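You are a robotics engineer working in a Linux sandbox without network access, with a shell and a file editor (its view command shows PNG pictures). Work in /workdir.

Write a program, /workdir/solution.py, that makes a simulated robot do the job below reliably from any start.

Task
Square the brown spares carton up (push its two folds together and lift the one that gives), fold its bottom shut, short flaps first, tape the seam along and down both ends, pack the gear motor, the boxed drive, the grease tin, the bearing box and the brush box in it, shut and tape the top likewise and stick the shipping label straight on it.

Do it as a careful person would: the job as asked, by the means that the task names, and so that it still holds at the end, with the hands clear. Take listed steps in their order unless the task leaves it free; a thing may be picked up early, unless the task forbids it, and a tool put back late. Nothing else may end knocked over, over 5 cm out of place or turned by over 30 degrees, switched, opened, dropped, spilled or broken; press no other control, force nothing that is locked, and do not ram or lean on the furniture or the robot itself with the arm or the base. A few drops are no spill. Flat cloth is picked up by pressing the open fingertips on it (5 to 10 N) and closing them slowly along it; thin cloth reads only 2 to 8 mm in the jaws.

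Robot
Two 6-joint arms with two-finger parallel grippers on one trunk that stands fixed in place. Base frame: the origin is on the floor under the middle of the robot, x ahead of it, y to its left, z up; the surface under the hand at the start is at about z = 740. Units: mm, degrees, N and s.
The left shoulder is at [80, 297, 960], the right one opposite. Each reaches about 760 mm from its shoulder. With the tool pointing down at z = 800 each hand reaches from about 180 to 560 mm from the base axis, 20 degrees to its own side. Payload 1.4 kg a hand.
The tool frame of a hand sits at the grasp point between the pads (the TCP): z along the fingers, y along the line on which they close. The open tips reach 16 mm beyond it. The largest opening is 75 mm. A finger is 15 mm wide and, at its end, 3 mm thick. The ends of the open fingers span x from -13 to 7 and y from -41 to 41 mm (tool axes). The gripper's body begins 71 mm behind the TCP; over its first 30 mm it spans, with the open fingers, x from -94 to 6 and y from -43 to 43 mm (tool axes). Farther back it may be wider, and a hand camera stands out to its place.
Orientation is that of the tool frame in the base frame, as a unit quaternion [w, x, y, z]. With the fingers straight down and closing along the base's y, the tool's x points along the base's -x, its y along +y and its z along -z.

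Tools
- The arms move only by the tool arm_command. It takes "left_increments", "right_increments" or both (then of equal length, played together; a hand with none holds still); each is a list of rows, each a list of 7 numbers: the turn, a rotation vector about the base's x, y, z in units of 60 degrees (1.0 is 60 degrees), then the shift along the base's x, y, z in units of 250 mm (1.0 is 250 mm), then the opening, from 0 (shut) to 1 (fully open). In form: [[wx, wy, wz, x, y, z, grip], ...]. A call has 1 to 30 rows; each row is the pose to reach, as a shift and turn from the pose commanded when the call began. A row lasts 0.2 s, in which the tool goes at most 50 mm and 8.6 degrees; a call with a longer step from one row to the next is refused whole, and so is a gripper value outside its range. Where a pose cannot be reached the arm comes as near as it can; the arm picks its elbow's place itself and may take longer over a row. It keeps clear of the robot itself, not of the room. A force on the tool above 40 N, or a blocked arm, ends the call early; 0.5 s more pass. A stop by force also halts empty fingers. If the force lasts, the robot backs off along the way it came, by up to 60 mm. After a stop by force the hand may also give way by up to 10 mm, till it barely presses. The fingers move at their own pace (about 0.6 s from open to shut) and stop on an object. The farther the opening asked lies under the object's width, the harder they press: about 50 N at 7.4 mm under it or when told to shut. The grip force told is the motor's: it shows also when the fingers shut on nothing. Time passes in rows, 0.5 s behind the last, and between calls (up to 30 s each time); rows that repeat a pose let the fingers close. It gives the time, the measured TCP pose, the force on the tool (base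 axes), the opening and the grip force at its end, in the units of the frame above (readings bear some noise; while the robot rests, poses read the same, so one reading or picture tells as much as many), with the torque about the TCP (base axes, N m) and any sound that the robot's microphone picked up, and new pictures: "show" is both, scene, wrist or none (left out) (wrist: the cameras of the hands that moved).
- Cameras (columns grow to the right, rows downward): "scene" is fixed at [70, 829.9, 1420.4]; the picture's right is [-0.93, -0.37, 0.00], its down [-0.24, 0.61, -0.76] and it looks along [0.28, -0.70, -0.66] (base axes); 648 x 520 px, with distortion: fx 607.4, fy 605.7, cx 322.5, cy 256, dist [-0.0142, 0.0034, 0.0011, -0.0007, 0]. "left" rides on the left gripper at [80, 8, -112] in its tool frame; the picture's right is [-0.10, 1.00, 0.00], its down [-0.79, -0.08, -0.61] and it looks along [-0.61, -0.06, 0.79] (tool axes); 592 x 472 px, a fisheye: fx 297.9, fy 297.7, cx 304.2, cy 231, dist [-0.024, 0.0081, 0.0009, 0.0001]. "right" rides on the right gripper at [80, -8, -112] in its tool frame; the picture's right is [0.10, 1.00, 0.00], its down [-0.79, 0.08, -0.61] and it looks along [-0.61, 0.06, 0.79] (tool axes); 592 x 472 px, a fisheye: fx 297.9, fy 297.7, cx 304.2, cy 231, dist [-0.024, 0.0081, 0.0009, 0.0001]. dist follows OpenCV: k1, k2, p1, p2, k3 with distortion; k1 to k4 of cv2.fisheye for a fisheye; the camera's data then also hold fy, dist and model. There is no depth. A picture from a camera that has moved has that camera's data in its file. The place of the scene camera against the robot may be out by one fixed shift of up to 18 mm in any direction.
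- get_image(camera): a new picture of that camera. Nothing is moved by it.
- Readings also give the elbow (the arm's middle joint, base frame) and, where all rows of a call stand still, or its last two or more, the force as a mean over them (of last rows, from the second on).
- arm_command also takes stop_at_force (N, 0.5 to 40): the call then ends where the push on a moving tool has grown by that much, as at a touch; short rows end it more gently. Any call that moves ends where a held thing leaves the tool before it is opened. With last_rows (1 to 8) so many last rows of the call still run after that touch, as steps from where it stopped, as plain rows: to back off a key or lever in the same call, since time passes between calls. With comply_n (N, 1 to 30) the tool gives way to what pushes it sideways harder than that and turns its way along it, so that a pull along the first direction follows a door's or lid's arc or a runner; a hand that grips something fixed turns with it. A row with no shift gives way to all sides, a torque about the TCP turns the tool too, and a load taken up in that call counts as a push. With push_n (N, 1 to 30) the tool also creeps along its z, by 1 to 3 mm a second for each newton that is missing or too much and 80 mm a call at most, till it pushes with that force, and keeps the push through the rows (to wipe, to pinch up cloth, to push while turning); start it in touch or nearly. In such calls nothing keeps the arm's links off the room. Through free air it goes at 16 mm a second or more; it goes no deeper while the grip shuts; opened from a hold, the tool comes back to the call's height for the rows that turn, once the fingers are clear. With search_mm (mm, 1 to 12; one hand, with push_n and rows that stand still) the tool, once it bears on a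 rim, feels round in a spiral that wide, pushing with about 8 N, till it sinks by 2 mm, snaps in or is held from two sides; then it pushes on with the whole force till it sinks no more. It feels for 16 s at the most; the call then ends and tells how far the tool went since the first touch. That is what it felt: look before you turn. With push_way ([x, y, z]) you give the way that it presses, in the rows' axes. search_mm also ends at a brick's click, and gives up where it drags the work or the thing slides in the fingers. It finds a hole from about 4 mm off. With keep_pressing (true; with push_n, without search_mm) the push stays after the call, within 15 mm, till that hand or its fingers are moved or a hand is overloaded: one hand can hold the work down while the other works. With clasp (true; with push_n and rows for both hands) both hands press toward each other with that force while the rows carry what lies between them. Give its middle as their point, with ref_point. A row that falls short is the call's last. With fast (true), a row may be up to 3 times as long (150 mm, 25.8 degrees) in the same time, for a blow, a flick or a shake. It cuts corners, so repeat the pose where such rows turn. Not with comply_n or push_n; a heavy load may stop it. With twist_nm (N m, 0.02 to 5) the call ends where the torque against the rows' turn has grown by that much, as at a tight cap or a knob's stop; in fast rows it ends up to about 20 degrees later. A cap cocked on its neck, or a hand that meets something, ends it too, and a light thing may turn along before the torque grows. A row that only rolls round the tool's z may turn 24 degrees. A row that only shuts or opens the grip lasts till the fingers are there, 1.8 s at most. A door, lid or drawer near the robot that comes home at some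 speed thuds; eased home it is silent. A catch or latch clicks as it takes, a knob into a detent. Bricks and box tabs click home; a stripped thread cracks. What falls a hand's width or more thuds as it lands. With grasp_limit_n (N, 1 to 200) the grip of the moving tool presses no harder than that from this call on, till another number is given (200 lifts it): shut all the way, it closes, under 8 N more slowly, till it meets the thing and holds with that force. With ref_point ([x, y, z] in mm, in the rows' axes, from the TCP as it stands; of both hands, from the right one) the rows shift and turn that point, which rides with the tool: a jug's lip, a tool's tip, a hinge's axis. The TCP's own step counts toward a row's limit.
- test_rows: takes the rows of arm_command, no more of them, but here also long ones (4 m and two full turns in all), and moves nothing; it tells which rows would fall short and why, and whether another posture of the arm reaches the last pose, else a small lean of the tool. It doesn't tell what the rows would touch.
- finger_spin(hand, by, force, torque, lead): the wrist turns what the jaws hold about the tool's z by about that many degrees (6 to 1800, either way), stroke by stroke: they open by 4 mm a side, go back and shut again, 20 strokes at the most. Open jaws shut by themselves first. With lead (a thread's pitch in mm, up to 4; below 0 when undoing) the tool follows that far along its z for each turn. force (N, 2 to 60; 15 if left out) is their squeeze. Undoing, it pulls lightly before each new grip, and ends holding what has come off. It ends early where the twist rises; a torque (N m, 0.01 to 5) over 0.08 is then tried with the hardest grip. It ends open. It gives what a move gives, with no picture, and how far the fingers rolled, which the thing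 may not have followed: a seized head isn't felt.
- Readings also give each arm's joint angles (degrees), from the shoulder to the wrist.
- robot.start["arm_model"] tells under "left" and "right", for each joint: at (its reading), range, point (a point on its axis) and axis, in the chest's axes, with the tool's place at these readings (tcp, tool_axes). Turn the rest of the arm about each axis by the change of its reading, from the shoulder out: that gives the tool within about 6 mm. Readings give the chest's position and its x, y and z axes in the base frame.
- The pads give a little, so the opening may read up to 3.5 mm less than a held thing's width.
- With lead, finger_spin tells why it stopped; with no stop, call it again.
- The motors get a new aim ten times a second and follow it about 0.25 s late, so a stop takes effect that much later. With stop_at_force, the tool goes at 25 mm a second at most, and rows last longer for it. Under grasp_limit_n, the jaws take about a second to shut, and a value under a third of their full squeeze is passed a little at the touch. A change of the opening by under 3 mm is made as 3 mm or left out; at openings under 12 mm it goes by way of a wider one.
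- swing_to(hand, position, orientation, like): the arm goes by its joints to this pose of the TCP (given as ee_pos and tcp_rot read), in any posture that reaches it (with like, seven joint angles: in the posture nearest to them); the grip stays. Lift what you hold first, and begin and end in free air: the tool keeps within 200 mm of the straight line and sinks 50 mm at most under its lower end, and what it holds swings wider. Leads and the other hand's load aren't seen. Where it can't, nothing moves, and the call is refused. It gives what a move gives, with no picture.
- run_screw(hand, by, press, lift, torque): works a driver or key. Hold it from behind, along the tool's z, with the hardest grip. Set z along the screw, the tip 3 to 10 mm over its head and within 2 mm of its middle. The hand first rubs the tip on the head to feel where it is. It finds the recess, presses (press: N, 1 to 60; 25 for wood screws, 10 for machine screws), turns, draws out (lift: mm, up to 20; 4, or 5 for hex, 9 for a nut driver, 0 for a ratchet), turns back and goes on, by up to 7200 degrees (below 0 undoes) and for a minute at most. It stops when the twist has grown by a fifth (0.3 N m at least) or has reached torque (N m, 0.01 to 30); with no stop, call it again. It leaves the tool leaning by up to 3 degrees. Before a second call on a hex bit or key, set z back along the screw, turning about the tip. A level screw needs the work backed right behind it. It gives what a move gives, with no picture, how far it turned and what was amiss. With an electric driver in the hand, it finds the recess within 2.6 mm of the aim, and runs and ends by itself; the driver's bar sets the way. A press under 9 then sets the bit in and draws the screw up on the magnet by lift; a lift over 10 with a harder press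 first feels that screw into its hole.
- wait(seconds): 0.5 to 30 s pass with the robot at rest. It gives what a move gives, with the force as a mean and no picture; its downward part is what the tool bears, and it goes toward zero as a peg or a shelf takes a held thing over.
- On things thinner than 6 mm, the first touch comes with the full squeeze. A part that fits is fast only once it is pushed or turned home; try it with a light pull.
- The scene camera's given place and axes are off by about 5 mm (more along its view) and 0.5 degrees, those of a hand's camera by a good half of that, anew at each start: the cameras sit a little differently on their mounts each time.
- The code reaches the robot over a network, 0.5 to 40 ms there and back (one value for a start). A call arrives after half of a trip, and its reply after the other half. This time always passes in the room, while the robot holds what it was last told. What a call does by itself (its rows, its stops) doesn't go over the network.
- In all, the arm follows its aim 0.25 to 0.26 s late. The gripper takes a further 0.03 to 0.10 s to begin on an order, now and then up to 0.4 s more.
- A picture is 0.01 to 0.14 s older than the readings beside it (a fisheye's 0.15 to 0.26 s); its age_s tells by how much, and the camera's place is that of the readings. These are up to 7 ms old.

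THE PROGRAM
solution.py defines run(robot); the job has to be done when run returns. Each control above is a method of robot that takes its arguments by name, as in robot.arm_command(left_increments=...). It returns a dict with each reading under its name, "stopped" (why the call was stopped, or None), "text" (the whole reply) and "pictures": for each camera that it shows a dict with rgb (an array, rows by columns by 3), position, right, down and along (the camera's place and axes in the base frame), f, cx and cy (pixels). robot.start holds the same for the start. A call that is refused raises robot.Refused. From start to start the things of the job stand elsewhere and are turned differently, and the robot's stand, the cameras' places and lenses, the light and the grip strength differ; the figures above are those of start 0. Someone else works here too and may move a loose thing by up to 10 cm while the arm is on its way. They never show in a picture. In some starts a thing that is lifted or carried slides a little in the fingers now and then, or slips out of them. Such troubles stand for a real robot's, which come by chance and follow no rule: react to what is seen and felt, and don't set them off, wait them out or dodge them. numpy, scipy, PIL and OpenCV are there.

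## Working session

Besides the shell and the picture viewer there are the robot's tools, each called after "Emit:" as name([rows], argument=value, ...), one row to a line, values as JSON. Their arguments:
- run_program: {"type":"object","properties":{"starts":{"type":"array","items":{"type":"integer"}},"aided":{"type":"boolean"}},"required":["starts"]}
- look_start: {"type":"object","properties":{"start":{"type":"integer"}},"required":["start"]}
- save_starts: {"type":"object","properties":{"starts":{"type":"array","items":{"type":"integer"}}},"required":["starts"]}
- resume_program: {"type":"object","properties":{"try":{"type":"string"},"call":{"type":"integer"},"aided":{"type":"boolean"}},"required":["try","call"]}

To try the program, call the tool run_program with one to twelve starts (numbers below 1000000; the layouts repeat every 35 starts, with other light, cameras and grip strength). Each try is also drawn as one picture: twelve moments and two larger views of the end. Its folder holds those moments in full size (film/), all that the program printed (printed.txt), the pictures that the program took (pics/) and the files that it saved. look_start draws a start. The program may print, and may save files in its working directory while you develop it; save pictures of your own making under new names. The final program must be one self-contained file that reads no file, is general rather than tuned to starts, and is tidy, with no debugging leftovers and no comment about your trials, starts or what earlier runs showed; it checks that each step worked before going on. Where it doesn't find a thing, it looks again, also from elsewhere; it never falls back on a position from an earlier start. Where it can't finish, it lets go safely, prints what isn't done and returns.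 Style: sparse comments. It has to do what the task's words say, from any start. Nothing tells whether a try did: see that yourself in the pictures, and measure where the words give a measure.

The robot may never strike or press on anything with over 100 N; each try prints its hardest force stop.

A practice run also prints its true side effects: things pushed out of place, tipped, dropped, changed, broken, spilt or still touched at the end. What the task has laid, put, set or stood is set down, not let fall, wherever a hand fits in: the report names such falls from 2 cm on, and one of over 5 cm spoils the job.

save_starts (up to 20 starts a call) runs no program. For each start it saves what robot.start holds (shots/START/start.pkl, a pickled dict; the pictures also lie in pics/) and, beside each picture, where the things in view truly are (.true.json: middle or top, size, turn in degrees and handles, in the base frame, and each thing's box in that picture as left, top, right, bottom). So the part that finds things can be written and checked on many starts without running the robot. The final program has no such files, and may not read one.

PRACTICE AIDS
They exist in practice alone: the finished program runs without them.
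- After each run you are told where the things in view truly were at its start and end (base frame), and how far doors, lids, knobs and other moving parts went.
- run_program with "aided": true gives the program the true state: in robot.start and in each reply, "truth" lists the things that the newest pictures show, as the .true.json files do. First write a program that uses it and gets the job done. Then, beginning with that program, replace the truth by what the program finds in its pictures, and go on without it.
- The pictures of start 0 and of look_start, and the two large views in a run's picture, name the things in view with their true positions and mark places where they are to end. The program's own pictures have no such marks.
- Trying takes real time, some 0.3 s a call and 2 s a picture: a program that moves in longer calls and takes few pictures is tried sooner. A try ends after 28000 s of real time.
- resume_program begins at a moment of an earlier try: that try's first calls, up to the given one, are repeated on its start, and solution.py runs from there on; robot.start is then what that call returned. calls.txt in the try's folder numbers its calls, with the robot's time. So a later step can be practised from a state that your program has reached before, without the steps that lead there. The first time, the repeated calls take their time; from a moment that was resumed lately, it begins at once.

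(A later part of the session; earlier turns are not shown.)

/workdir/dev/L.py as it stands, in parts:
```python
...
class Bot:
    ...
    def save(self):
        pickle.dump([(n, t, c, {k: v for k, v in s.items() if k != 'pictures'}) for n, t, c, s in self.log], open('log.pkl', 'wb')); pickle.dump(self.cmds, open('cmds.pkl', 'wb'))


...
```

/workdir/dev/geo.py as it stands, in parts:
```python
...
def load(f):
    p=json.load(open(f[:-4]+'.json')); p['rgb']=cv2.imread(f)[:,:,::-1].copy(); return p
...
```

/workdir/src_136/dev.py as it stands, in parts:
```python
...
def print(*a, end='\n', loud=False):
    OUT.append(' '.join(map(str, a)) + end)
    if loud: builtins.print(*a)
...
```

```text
truly, at the end (base frame, mm): brown spares carton middle [472.0, 59.0, 792.0], turned -30.0 degrees; shipping label middle [445.0, 16.0, 845.0], turned -120.0 degrees; brown spares carton left top flap middle [363.0, 26.0, 839.0], turned to 90.0 degrees (shut 90.0, open 0.0); brown spares carton left wall middle [328.0, 47.0, 792.0], turned to 91.5 degrees (shut 90.0, open 0.0); brown spares carton back top flap middle [407.0, -46.0, 843.0], turned to 90.2 degrees (shut 90.0, open 0.0); brown spares carton back wall middle [387.0, -81.0, 792.0], turned to 88.5 degrees (shut 90.0, open 0.0); brown spares carton front top flap middle [452.0, 24.0, 843.0], turned to 90.3 degrees (shut 90.0, open 0.0); brown spares carton right top flap middle [496.0, -48.0, 839.0], turned to 90.0 degrees (shut 90.0, open 0.0); brown spares carton right wall middle [531.0, -69.0, 792.0], turned to 91.5 degrees (shut 90.0, open 0.0)
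truly, parts that move: brown spares carton right wall turns from 90 (shut) to 0 (open) degrees: 2 at the start, 2 to 135 on the way, 91.5 at the end; brown spares carton right bottom flap turns from 90 (shut) to 0 (open) degrees: -0 at the start, -0.1 to 145.4 on the way, 89.7 at the end; brown spares carton right top flap turns from 90 (shut) to 0 (open) degrees: -0 at the start, -72.7 to 129.1 on the way, 90 at the end; brown spares carton back wall turns from 90 (shut) to 0 (open) degrees: 178 at the start, 45 to 178 on the way, 88.5 at the end; brown spares carton back bottom flap turns from 90 (shut) to 0 (open) degrees: 0 at the start, -2.2 to 90.3 on the way, 90 at the end; brown spares carton back top flap turns from 90 (shut) to 0 (open) degrees: 0 at the start, -8.3 to 90.3 on the way, 90.2 at the end; brown spares carton left bottom flap turns from 90 (shut) to 0 (open) degrees: 0 at the start, 0 to 146.1 on the way, 89.7 at the end; brown spares carton front bottom flap turns from 90 (shut) to 0 (open) degrees: 0 at the start, -2.1 to 90.3 on the way, 90 at the end

start 104: the program ran to its end; ended at 973 s after 499 calls; force stops 0; side effects: none; picture: runs/136_start104/film.png
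truly, at the start (base frame, mm): gear motor middle [421.0, -355.0, 760.0], turned 143.0 degrees; brown spares carton inside top [490.0, 180.0, 823.0], turned -90.0 degrees; boxed drive middle [409.0, 507.0, 756.0], turned 177.0 degrees; grease tin middle [645.0, -342.0, 760.0], turned 39.0 degrees; bearing box middle [560.0, 350.0, 754.0], turned 101.0 degrees; brush box middle [389.0, 387.0, 751.0], turned -148.0 degrees; shipping label middle [655.0, 395.0, 815.0], turned -90.0 degrees; brown spares carton back bottom flap middle [444.0, 20.0, 751.0], turned to 0.0 degrees (shut 90.0, open 0.0); brown spares carton right bottom flap middle [448.0, -15.0, 745.0], turned to -0.0 degrees (shut 90.0, open 0.0); brown spares carton front bottom flap middle [444.0, 180.0, 742.0], turned to 0.0 degrees (shut 90.0, open 0.0); brown spares carton back wall middle [535.0, 20.0, 751.0], turned to 178.0 degrees (shut 90.0, open 0.0); brown spares carton right wall middle [535.0, -15.0, 745.0], turned to 2.0 degrees (shut 90.0, open 0.0); brown spares carton left bottom flap middle [448.0, 215.0, 748.0], turned to 0.0 degrees (shut 90.0, open 0.0); red tape gun middle [559.0, -196.0, 769.0], turned 10.0 degrees; brown spares carton left wall middle [535.0, 215.0, 748.0], turned to 2.0 degrees (shut 90.0, open 0.0); brown spares carton right top flap middle [622.0, -15.0, 745.0], turned to -0.0 degrees (shut 90.0, open 0.0)
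truly, at the end (base frame, mm): brown spares carton middle [479.0, 73.0, 792.0], turned -27.0 degrees; shipping label middle [459.0, 29.0, 845.0], turned -116.0 degrees; brown spares carton left top flap middle [373.0, 35.0, 839.0], turned to 90.0 degrees (shut 90.0, open 0.0); brown spares carton left wall middle [337.0, 53.0, 792.0], turned to 90.2 degrees (shut 90.0, open 0.0); brown spares carton back top flap middle [422.0, -36.0, 843.0], turned to 90.2 degrees (shut 90.0, open 0.0); brown spares carton back wall middle [404.0, -72.0, 792.0], turned to 89.8 degrees (shut 90.0, open 0.0); brown spares carton front top flap middle [460.0, 37.0, 843.0], turned to 90.3 degrees (shut 90.0, open 0.0); brown spares carton right top flap middle [509.0, -34.0, 839.0], turned to 90.0 degrees (shut 90.0, open 0.0); red tape gun middle [568.0, -185.0, 769.0], turned 12.0 degrees; brown spares carton right wall middle [546.0, -53.0, 792.0], turned to 90.2 degrees (shut 90.0, open 0.0)
truly, parts that move: brown spares carton back bottom flap turns from 90 (shut) to 0 (open) degrees: 0 at the start, -3 to 90.3 on the way, 90 at the end; brown spares carton right bottom flap turns from 90 (shut) to 0 (open) degrees: -0 at the start, -0.1 to 144.5 on the way, 89.7 at the end; brown spares carton front bottom flap turns from 90 (shut) to 0 (open) degrees: 0 at the start, -2.2 to 90.3 on the way, 90 at the end; brown spares carton back wall turns from 90 (shut) to 0 (open) degrees: 178 at the start, 45 to 178 on the way, 89.8 at the end; brown spares carton right wall turns from 90 (shut) to 0 (open) degrees: 2 at the start, 2 to 135 on the way, 90.2 at the end; brown spares carton left bottom flap turns from 90 (shut) to 0 (open) degrees: 0 at the start, 0 to 143.9 on the way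, 89.7 at the end; brown spares carton left wall turns from 90 (shut) to 0 (open) degrees: 2 at the start, 2 to 135 on the way, 90.2 at the end; brown spares carton right top flap turns from 90 (shut) to 0 (open) degrees: -0 at the start, -73.2 to 126.8 on the way, 90 at the end

start 105: the program ran to its end; ended at 988 s after 499 calls; force stops 0; side effects: none; picture: runs/136_start105/film.png
truly, at the start (base frame, mm): brown spares carton middle [306.0, 88.0, 742.0], turned -78.0 degrees; gear motor middle [311.0, -376.0, 760.0], turned 22.0 degrees; brown spares carton inside top [262.0, 80.0, 823.0], turned -78.0 degrees; boxed drive middle [294.0, 433.0, 756.0], turned -154.0 degrees; grease tin middle [425.0, -377.0, 760.0], turned 178.0 degrees; bearing box middle [464.0, 373.0, 754.0], turned 94.0 degrees; brush box middle [532.0, 153.0, 751.0], turned 51.0 degrees; shipping label middle [555.0, 337.0, 815.0], turned -98.0 degrees; red tape gun middle [453.0, -222.0, 769.0], turned 10.0 degrees; brown spares carton right bottom flap middle [259.0, -120.0, 745.0], turned to -0.0 degrees (shut 90.0, open 0.0); brown spares carton right wall middle [345.0, -103.0, 745.0], turned to 2.0 degrees (shut 90.0, open 0.0); brown spares carton back bottom flap middle [248.0, -86.0, 751.0], turned to 0.0 degrees (shut 90.0, open 0.0); brown spares carton back wall middle [338.0, -68.0, 751.0], turned to 178.0 degrees (shut 90.0, open 0.0); brown spares carton right top flap middle [430.0, -85.0, 745.0], turned to -0.0 degrees (shut 90.0, open 0.0); brown spares carton back top flap middle [427.0, -50.0, 751.0], turned to 0.0 degrees (shut 90.0, open 0.0); brown spares carton left wall middle [299.0, 123.0, 748.0], turned to 2.0 degrees (shut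 90.0, open 0.0)
truly, at the end (base frame, mm): brown spares carton middle [437.0, 73.0, 792.0], turned -28.0 degrees; shipping label middle [417.0, 28.0, 845.0], turned -117.0 degrees; brown spares carton left top flap middle [331.0, 36.0, 839.0], turned to 90.0 degrees (shut 90.0, open 0.0); red tape gun middle [441.0, -221.0, 769.0], turned 11.0 degrees; brown spares carton back top flap middle [379.0, -36.0, 843.0], turned to 90.2 degrees (shut 90.0, open 0.0); brown spares carton back wall middle [360.0, -72.0, 792.0], turned to 89.7 degrees (shut 90.0, open 0.0); brown spares carton left wall middle [295.0, 55.0, 792.0], turned to 90.3 degrees (shut 90.0, open 0.0); brown spares carton front top flap middle [418.0, 37.0, 843.0], turned to 90.3 degrees (shut 90.0, open 0.0); brown spares carton right top flap middle [466.0, -35.0, 839.0], turned to 90.0 degrees (shut 90.0, open 0.0); brown spares carton right wall middle [502.0, -54.0, 792.0], turned to 90.3 degrees (shut 90.0, open 0.0); label feeder middle [580.0, 334.0, 777.0], turned -98.0 degrees
truly, parts that move: brown spares carton right bottom flap turns from 90 (shut) to 0 (open) degrees: -0 at the start, -0 to 147.3 on the way, 89.7 at the end; brown spares carton right wall turns from 90 (shut) to 0 (open) degrees: 2 at the start, 2 to 91.8 on the way, 90.3 at the end; brown spares carton back bottom flap turns from 90 (shut) to 0 (open) degrees: 0 at the start, -2.4 to 90.3 on the way, 90 at the end; brown spares carton back wall turns from 90 (shut) to 0 (open) degrees: 178 at the start, 45 to 178 on the way, 89.7 at the end; brown spares carton right top flap turns from 90 (shut) to 0 (open) degrees: -0 at the start, -72.8 to 127.2 on the way, 90 at the end; brown spares carton back top flap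 turns from 90 (shut) to 0 (open) degrees: 0 at the start, -7.9 to 90.3 on the way, 90.2 at the end; brown spares carton left wall turns from 90 (shut) to 0 (open) degrees: 2 at the start, 2 to 135 on the way, 90.3 at the end; brown spares carton left top flap turns from 90 (shut) to 0 (open) degrees: 0 at the start, -73.1 to 126.2 on the way, 90 at the end
```

```bash
cd /workdir; cmp solution.py final_136.py && echo same; wc -c runs/136_*/printed.txt | tail -13 | tr '\n' ' '; grep -n -i "stop\|force" runs/136_start96/calls.txt | head; python3 - <<'EOF'
from PIL import Image, ImageDraw
import glob, json, numpy as np
end={94:(450,-15),95:(396,-4),96:(439,66),97:(372,27),98:(457,-10),99:(390,11),100:(400,-14),101:(412,-2),102:(407,-5),103:(430,-11),104:(441,0),105:(398,0)}
m=Image.new('RGB',(4*400,3*330))
for i,(s,(x,y)) in enumerate(end.items()):
    f=sorted(glob.glob(f'runs/136_start{s}/film/*.png'))[-1]; im=Image.open(f).convert('RGB')
    c=json.load(open(f'runs/136_start{s}/pics/000_scene.json'))
    d=np.array([x,y,800.])-c['position']; u=c['cx']+c['f']*(d@c['right'])/(d@c['along']); v=c['cy']+c['f']*(d@c['down'])/(d@c['along'])
    t=im.crop((int(u-145),int(v-120),int(u+145),int(v+120))).resize((400,330),Image.LANCZOS); ImageDraw.Draw(t).text((4,4),str(s),fill=(255,255,0))
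    m.paste(t,(400*(i%4),330*(i//4)))
m.save('/tmp/m.png')
EOF
```

```text
same
0 runs/136_start100/printed.txt 0 runs/136_start101/printed.txt 0 runs/136_start102/printed.txt 0 runs/136_start103/printed.txt 0 runs/136_start104/printed.txt 0 runs/136_start105/printed.txt 0 runs/136_start94/printed.txt 0 runs/136_start95/printed.txt 0 runs/136_start96/printed.txt 0 runs/136_start97/printed.txt 0 runs/136_start98/printed.txt 0 runs/136_start99/printed.txt 0 total 
```

View /tmp/m.png

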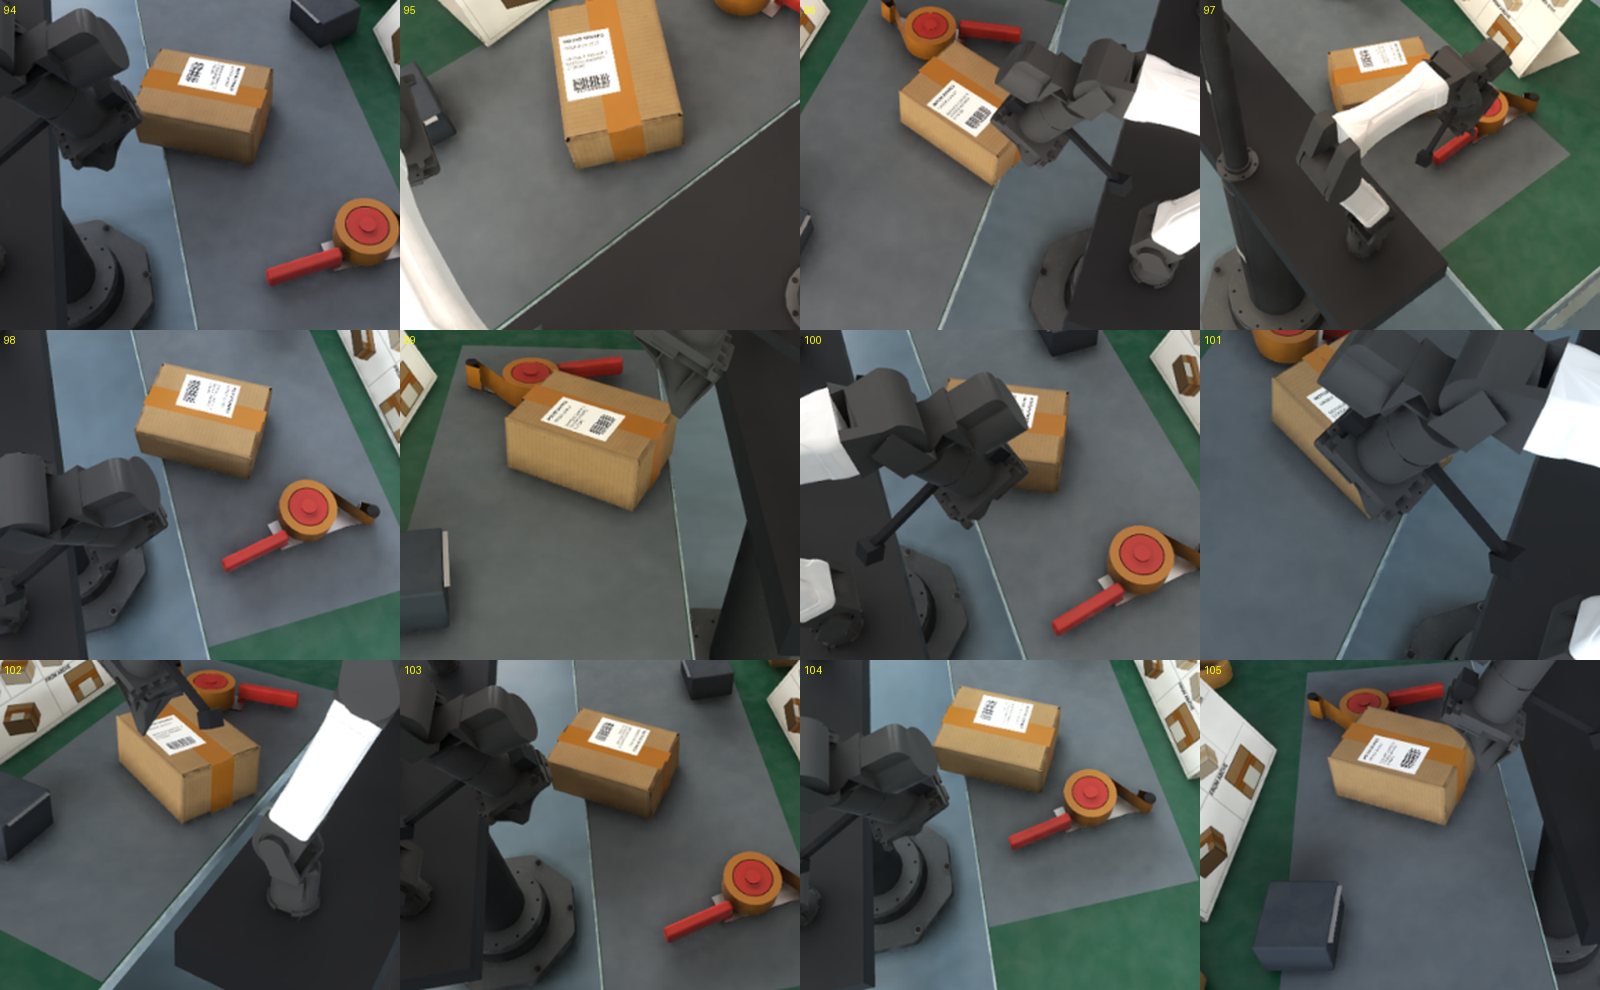

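```bash
cd /workdir; python3 - <<'EOF'
from PIL import Image, ImageDraw
import glob
def load(s):
    calls=[l.split() for l in open(f'runs/136_start{s}/calls.txt') if l.split()[0].isdigit()]
    pics=[f for f in sorted(glob.glob(f'runs/136_start{s}/pics/*.png')) if '/000_' not in f]
    gi=[i for i,c in enumerate(calls) if c[3]=='get_image']; assert len(gi)==len(pics),(len(gi),len(pics))
    return calls,dict(zip(gi,pics))
m=Image.new('RGB',(6*262,4*230))
for i,s in enumerate(range(94,106)):
    calls,pics=load(s)
    w=[k for k,c in enumerate(calls) if c[3]=='wait' and float(c[1])-float(calls[k-1][1])>27][0]
    before=[k for k in pics if k<w]
    for j,f in enumerate((pics[before[-1]],pics[before[-2]])):
        t=Image.open(f).convert('RGB').crop((175,30,435,260)).resize((262,230),Image.LANCZOS); ImageDraw.Draw(t).text((4,4),str(s),fill=(255,255,0))
        m.paste(t,(262*(2*(i%3)+j),230*(i//3)))
m.save('/tmp/m.png')
EOF
grep -n "stop" runs/136_start96/calls.txt | head -3; awk '$1+0>0{printf "%s:%s:%s ",$1,$2,substr($4,1,1)} $1==75{exit}' runs/136_start96/calls.txt; ls runs/136_start96
```

```text
1:2.0:a 2:2.0:g 3:2.0:g 4:3.2:a 5:3.2:g 6:3.3:g 7:4.8:a 8:4.8:g 9:4.9:g 10:13.0:a 11:13.0:g 12:15.8:a 13:16.5:a 14:18.2:a 15:18.2:g 16:20.4:a 17:20.4:g 18:23.4:a 19:24.7:a 20:26.3:a 21:27.6:a 22:29.0:a 23:29.0:g 24:34.1:a 25:34.1:g 26:34.2:g 27:39.1:a 28:39.1:g 29:39.2:g 30:41.5:a 31:46.2:a 32:48.3:a 33:49.7:a 34:49.7:g 35:49.7:g 36:51.2:a 37:51.2:g 38:51.3:g 39:53.5:a 40:55.2:a 41:57.4:a 42:58.8:a 43:58.8:g 44:58.8:g 45:60.5:a 46:60.5:g 47:60.6:g 48:62.0:a 49:64.2:a 50:64.9:a 51:65.6:a 52:67.5:a 53:68.7:a 54:74.4:a 55:76.7:a 56:79.7:a 57:82.4:a 58:84.9:a 59:85.6:s 60:86.4:s 61:87.7:a 62:90.4:a 63:91.5:a 64:94.0:a 65:97.2:a 66:97.2:g 67:97.2:g 68:99.3:a 69:103.8:a 70:108.7:a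 71:110.2:a 72:112.4:a 73:115.9:a 74:117.2:a 75:118.5:a calls.txt
film
film.png
pics
printed.txt
solution.py
```

View /tmp/m.png

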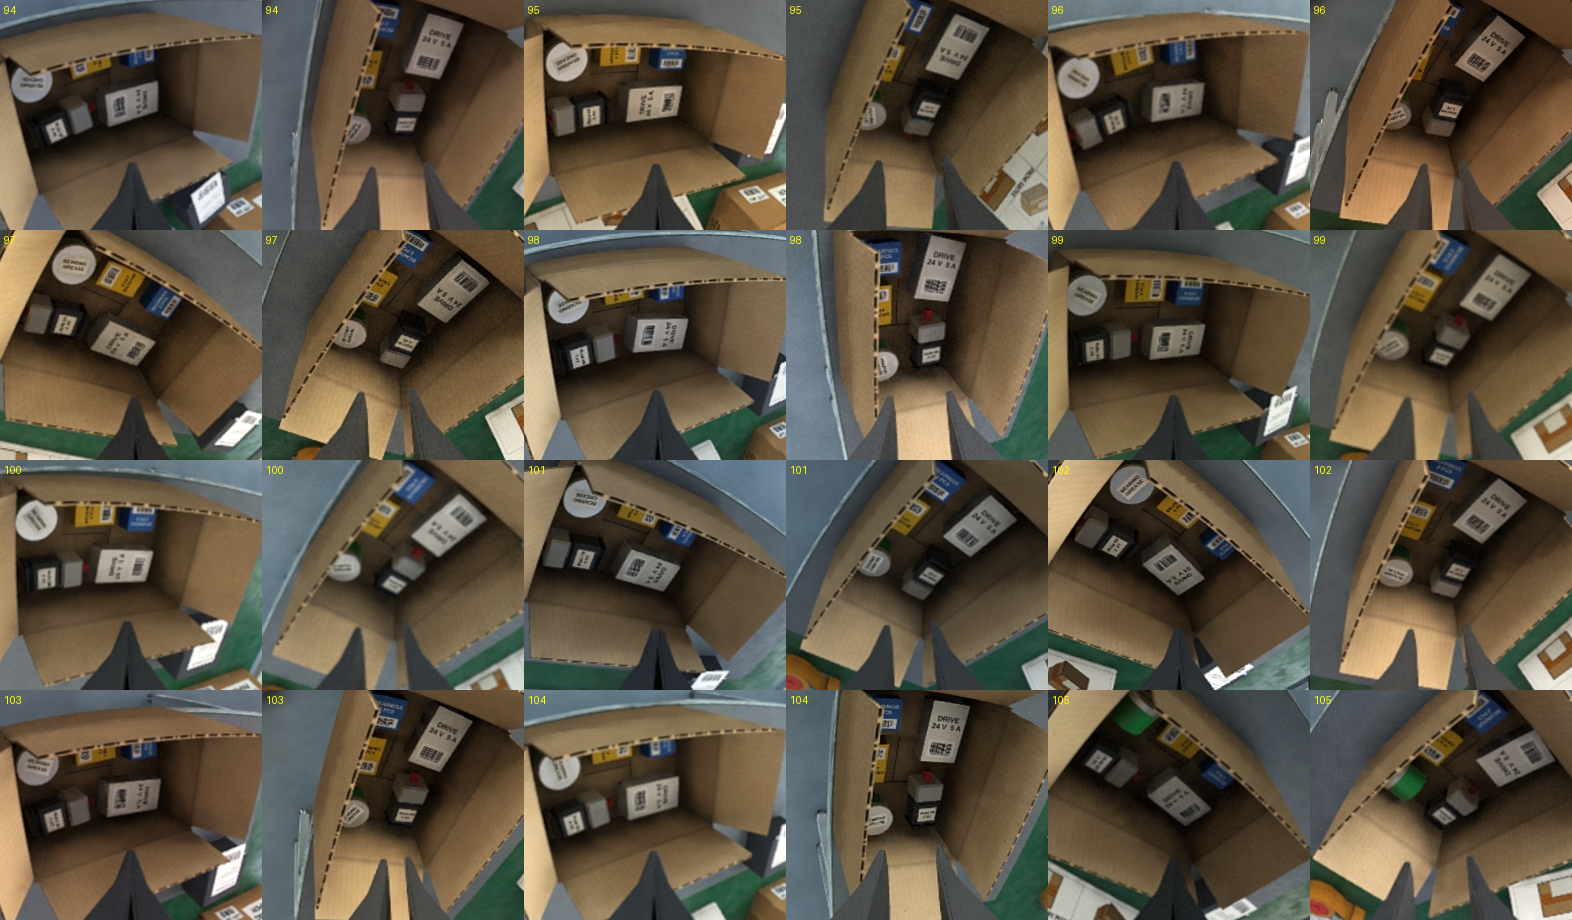

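```bash
cd /workdir; cat > dev/l136.py <<'EOF'
from PIL import Image, ImageDraw
import glob
def load(s):
    calls=[l.split() for l in open(f'runs/136_start{s}/calls.txt') if l.split()[0].isdigit()]
    pics=[f for f in sorted(glob.glob(f'runs/136_start{s}/pics/*.png')) if '/000_' not in f]
    gi=[i for i,c in enumerate(calls) if c[3]=='get_image']
    return calls,dict(zip(gi,pics))
EOF
python3 - <<'EOF'
exec(open('/workdir/dev/l136.py').read())
calls,pics=load(105)
w=[k for k,c in enumerate(calls) if c[3]=='wait' and float(c[1])-float(calls[k-1][1])>27][0]
ks=[k for k in pics if k<w][-20:]
m=Image.new('RGB',(5*296,4*236))
for i,k in enumerate(ks):
    t=Image.open(pics[k]).convert('RGB').resize((296,236),Image.LANCZOS); ImageDraw.Draw(t).text((4,4),'%s %s %s'%(calls[k][0],calls[k][1],pics[k][-9:-4]),fill=(255,255,0)); m.paste(t,(296*(i%5),236*(i//5)))
m.save('/tmp/m.png')
EOF
```

```text
(no output)
```

View /tmp/m.png

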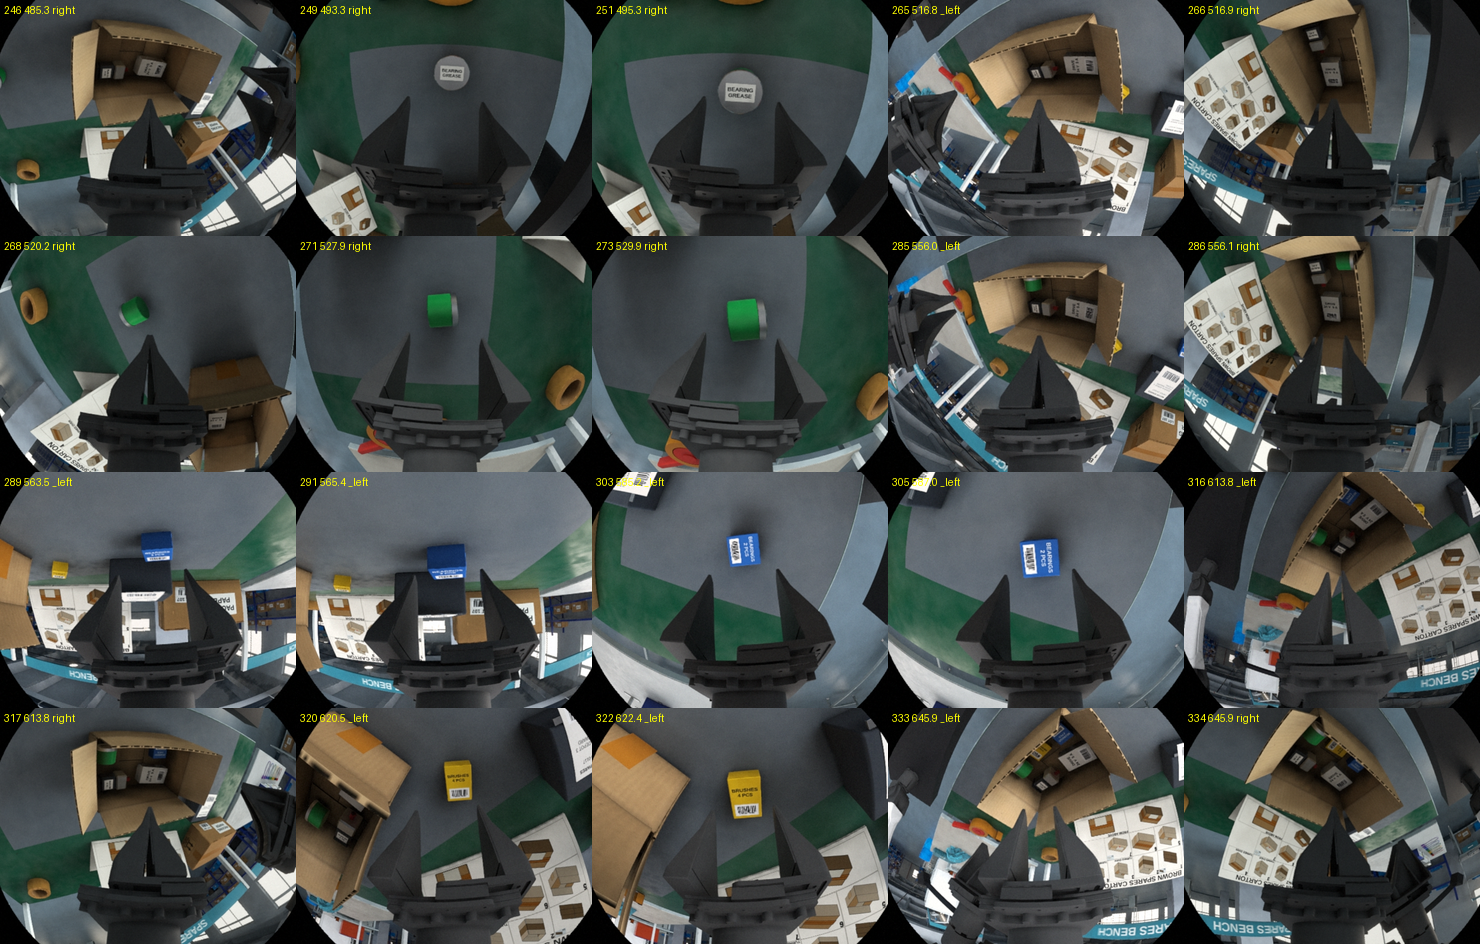

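```bash
cd /workdir; sed -n 252,265p runs/136_start105/calls.txt | tr '\n' ';'; echo; for s in $(seq 94 105); do echo -n "$s: "; grep swing_to runs/136_start$s/calls.txt | awk '{printf "%s ", $2}'; echo; done; python3 - <<'EOF'
exec(open('/workdir/dev/l136.py').read())
m=Image.new('RGB',(6*250,4*200))
for i,s in enumerate(range(94,106)):
    calls,pics=load(s)
    waits=[k for k,c in enumerate(calls) if c[3]=='wait' and 11.5<float(c[1])-float(calls[k-1][1])<13.5]
    for j,w in enumerate((waits[0],waits[-1])):
        ks=[k for k in pics if k>w]
        lone=[k for k in ks if pics[k].endswith('left.png') and k+1 not in pics and k-1 not in pics][1]
        k=[k for k in ks if k>lone and k+1 in pics][0]
        t=Image.open(pics[k]).convert('RGB').crop((150,30,450,270)).resize((250,200),Image.LANCZOS); ImageDraw.Draw(t).text((4,4),'%d %s'%(s,('bottom','top')[j]),fill=(255,255,0))
        m.paste(t,(250*(2*(i%3)+j),200*(i//3)))
m.save('/tmp/m.png')
EOF
```

```text
252 496.9 s arm_command;253 497.7 s arm_command;254 500.4 s arm_command;255 502.1 s arm_command;256 504.7 s arm_command;257 505.4 s swing_to;258 506.1 s swing_to;259 507.3 s arm_command;260 508.6 s arm_command;261 511.1 s arm_command;262 512.2 s arm_command;263 514.7 s arm_command;264 516.8 s arm_command;265 516.8 s get_image;
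94: 
95: 
96: 85.6 86.4 
97: 939.9 940.6 
98: 
99: 
100: 
101: 564.4 565.1 
102: 
103: 467.8 468.6 
104: 
105: 505.4 506.1 
```

View /tmp/m.png

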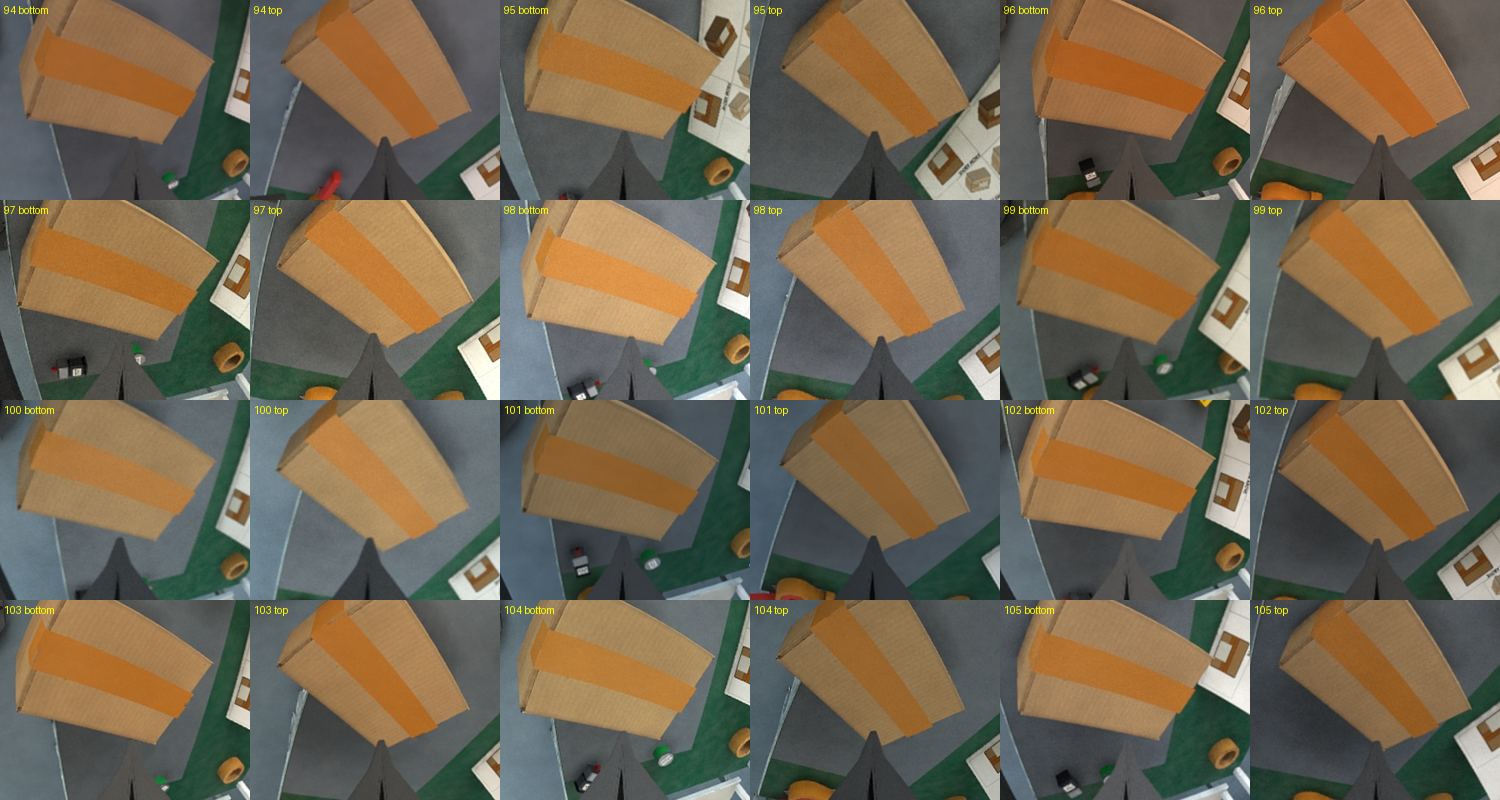

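```bash
cd /workdir; python3 - <<'EOF'
exec(open('/workdir/dev/l136.py').read())
m=Image.new('RGB',(6*240,3*192))
for r,s in enumerate((97,101,103)):
    calls,pics=load(s)
    w=[k for k,c in enumerate(calls) if c[3]=='swing_to'][0]
    print(s,' '.join('%s:%s%s'%(c[0],c[1],c[3][0]) for c in calls[w-8:w+10]))
    ks=[k for k in pics if k<w][-2:]+[k for k in pics if k>w][:4]
    for i,k in enumerate(ks):
        t=Image.open(pics[k]).convert('RGB').resize((240,192),Image.LANCZOS); ImageDraw.Draw(t).text((4,4),'%d %s %s'%(s,calls[k][1],pics[k][-9:-4]),fill=(255,255,0)); m.paste(t,(240*i,192*r))
m.save('/tmp/m.png')
EOF
```

```text
97 462:930.1g 463:932.9a 464:933.6a 465:935.3a 466:935.4g 467:937.3a 468:937.3g 469:939.1a 470:939.9s 471:940.6s 472:941.7a 473:942.8a 474:945.4a 475:946.7a 476:949.2a 477:951.4a 478:951.4g 479:951.5g
101 283:553.4a 284:553.4g 285:555.2a 286:555.2g 287:556.8a 288:557.5a 289:560.2a 290:563.8a 291:564.4s 292:565.1s 293:566.3a 294:567.4a 295:569.9a 296:571.2a 297:573.8a 298:576.8a 299:576.9g 300:576.9g
103 235:456.9a 236:457.0g 237:459.3a 238:459.4g 239:461.5a 240:462.2a 241:464.4a 242:467.1a 243:467.8s 244:468.6s 245:469.7a 246:471.1a 247:473.6a 248:474.7a 249:477.1a 250:479.9a 251:479.9g 252:480.0g
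```

View /tmp/m.png

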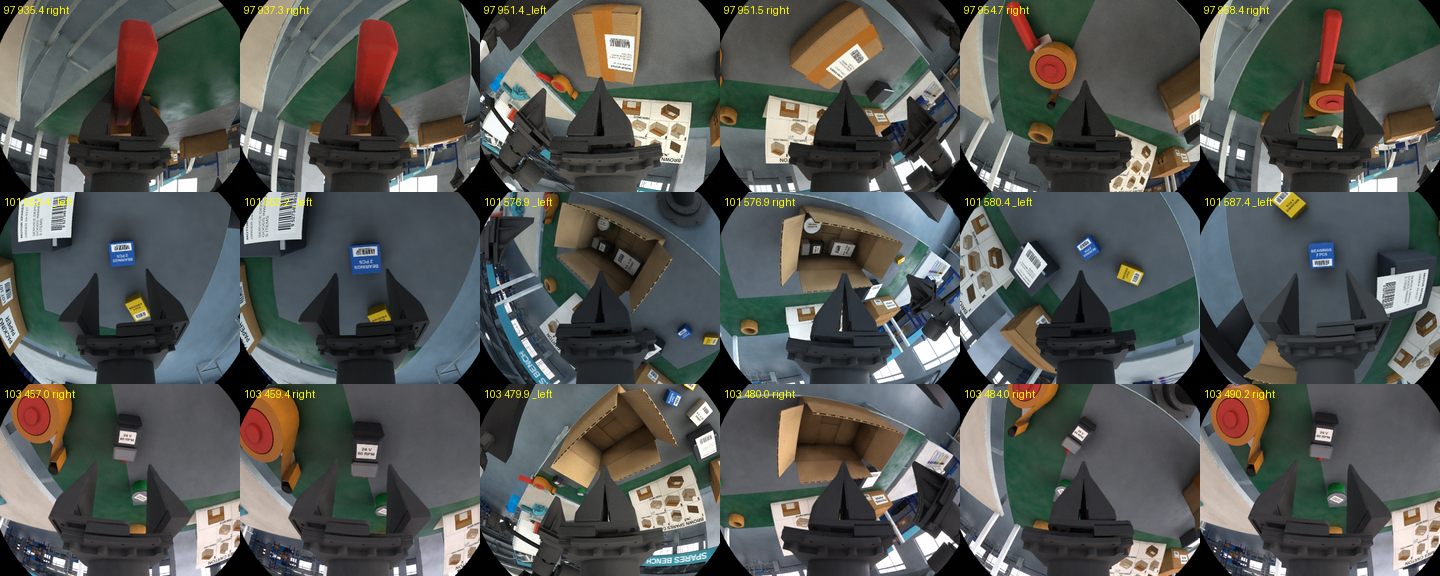

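```bash
cd /workdir && cmp solution.py final_136.py && echo identical && python3 -c "import ast;ast.parse(open('solution.py').read());print('parses')" && wc -l solution.py && grep -nE "truth|open\(|pickle|imwrite|\.save\(|np\.load|imread" solution.py; grep -nE "^import|^from" solution.py; grep -niE "#.*(trial|start [0-9]|earlier run|debug)" solution.py
```

```text
identical
parses
2055 solution.py
2:import re
3:from contextlib import suppress
4:from copy import copy
5:from functools import partial
6:from itertools import product
8:import cv2
9:import numpy as np
10:from scipy.linalg import block_diag
11:from scipy.spatial.transform import Rotation
```

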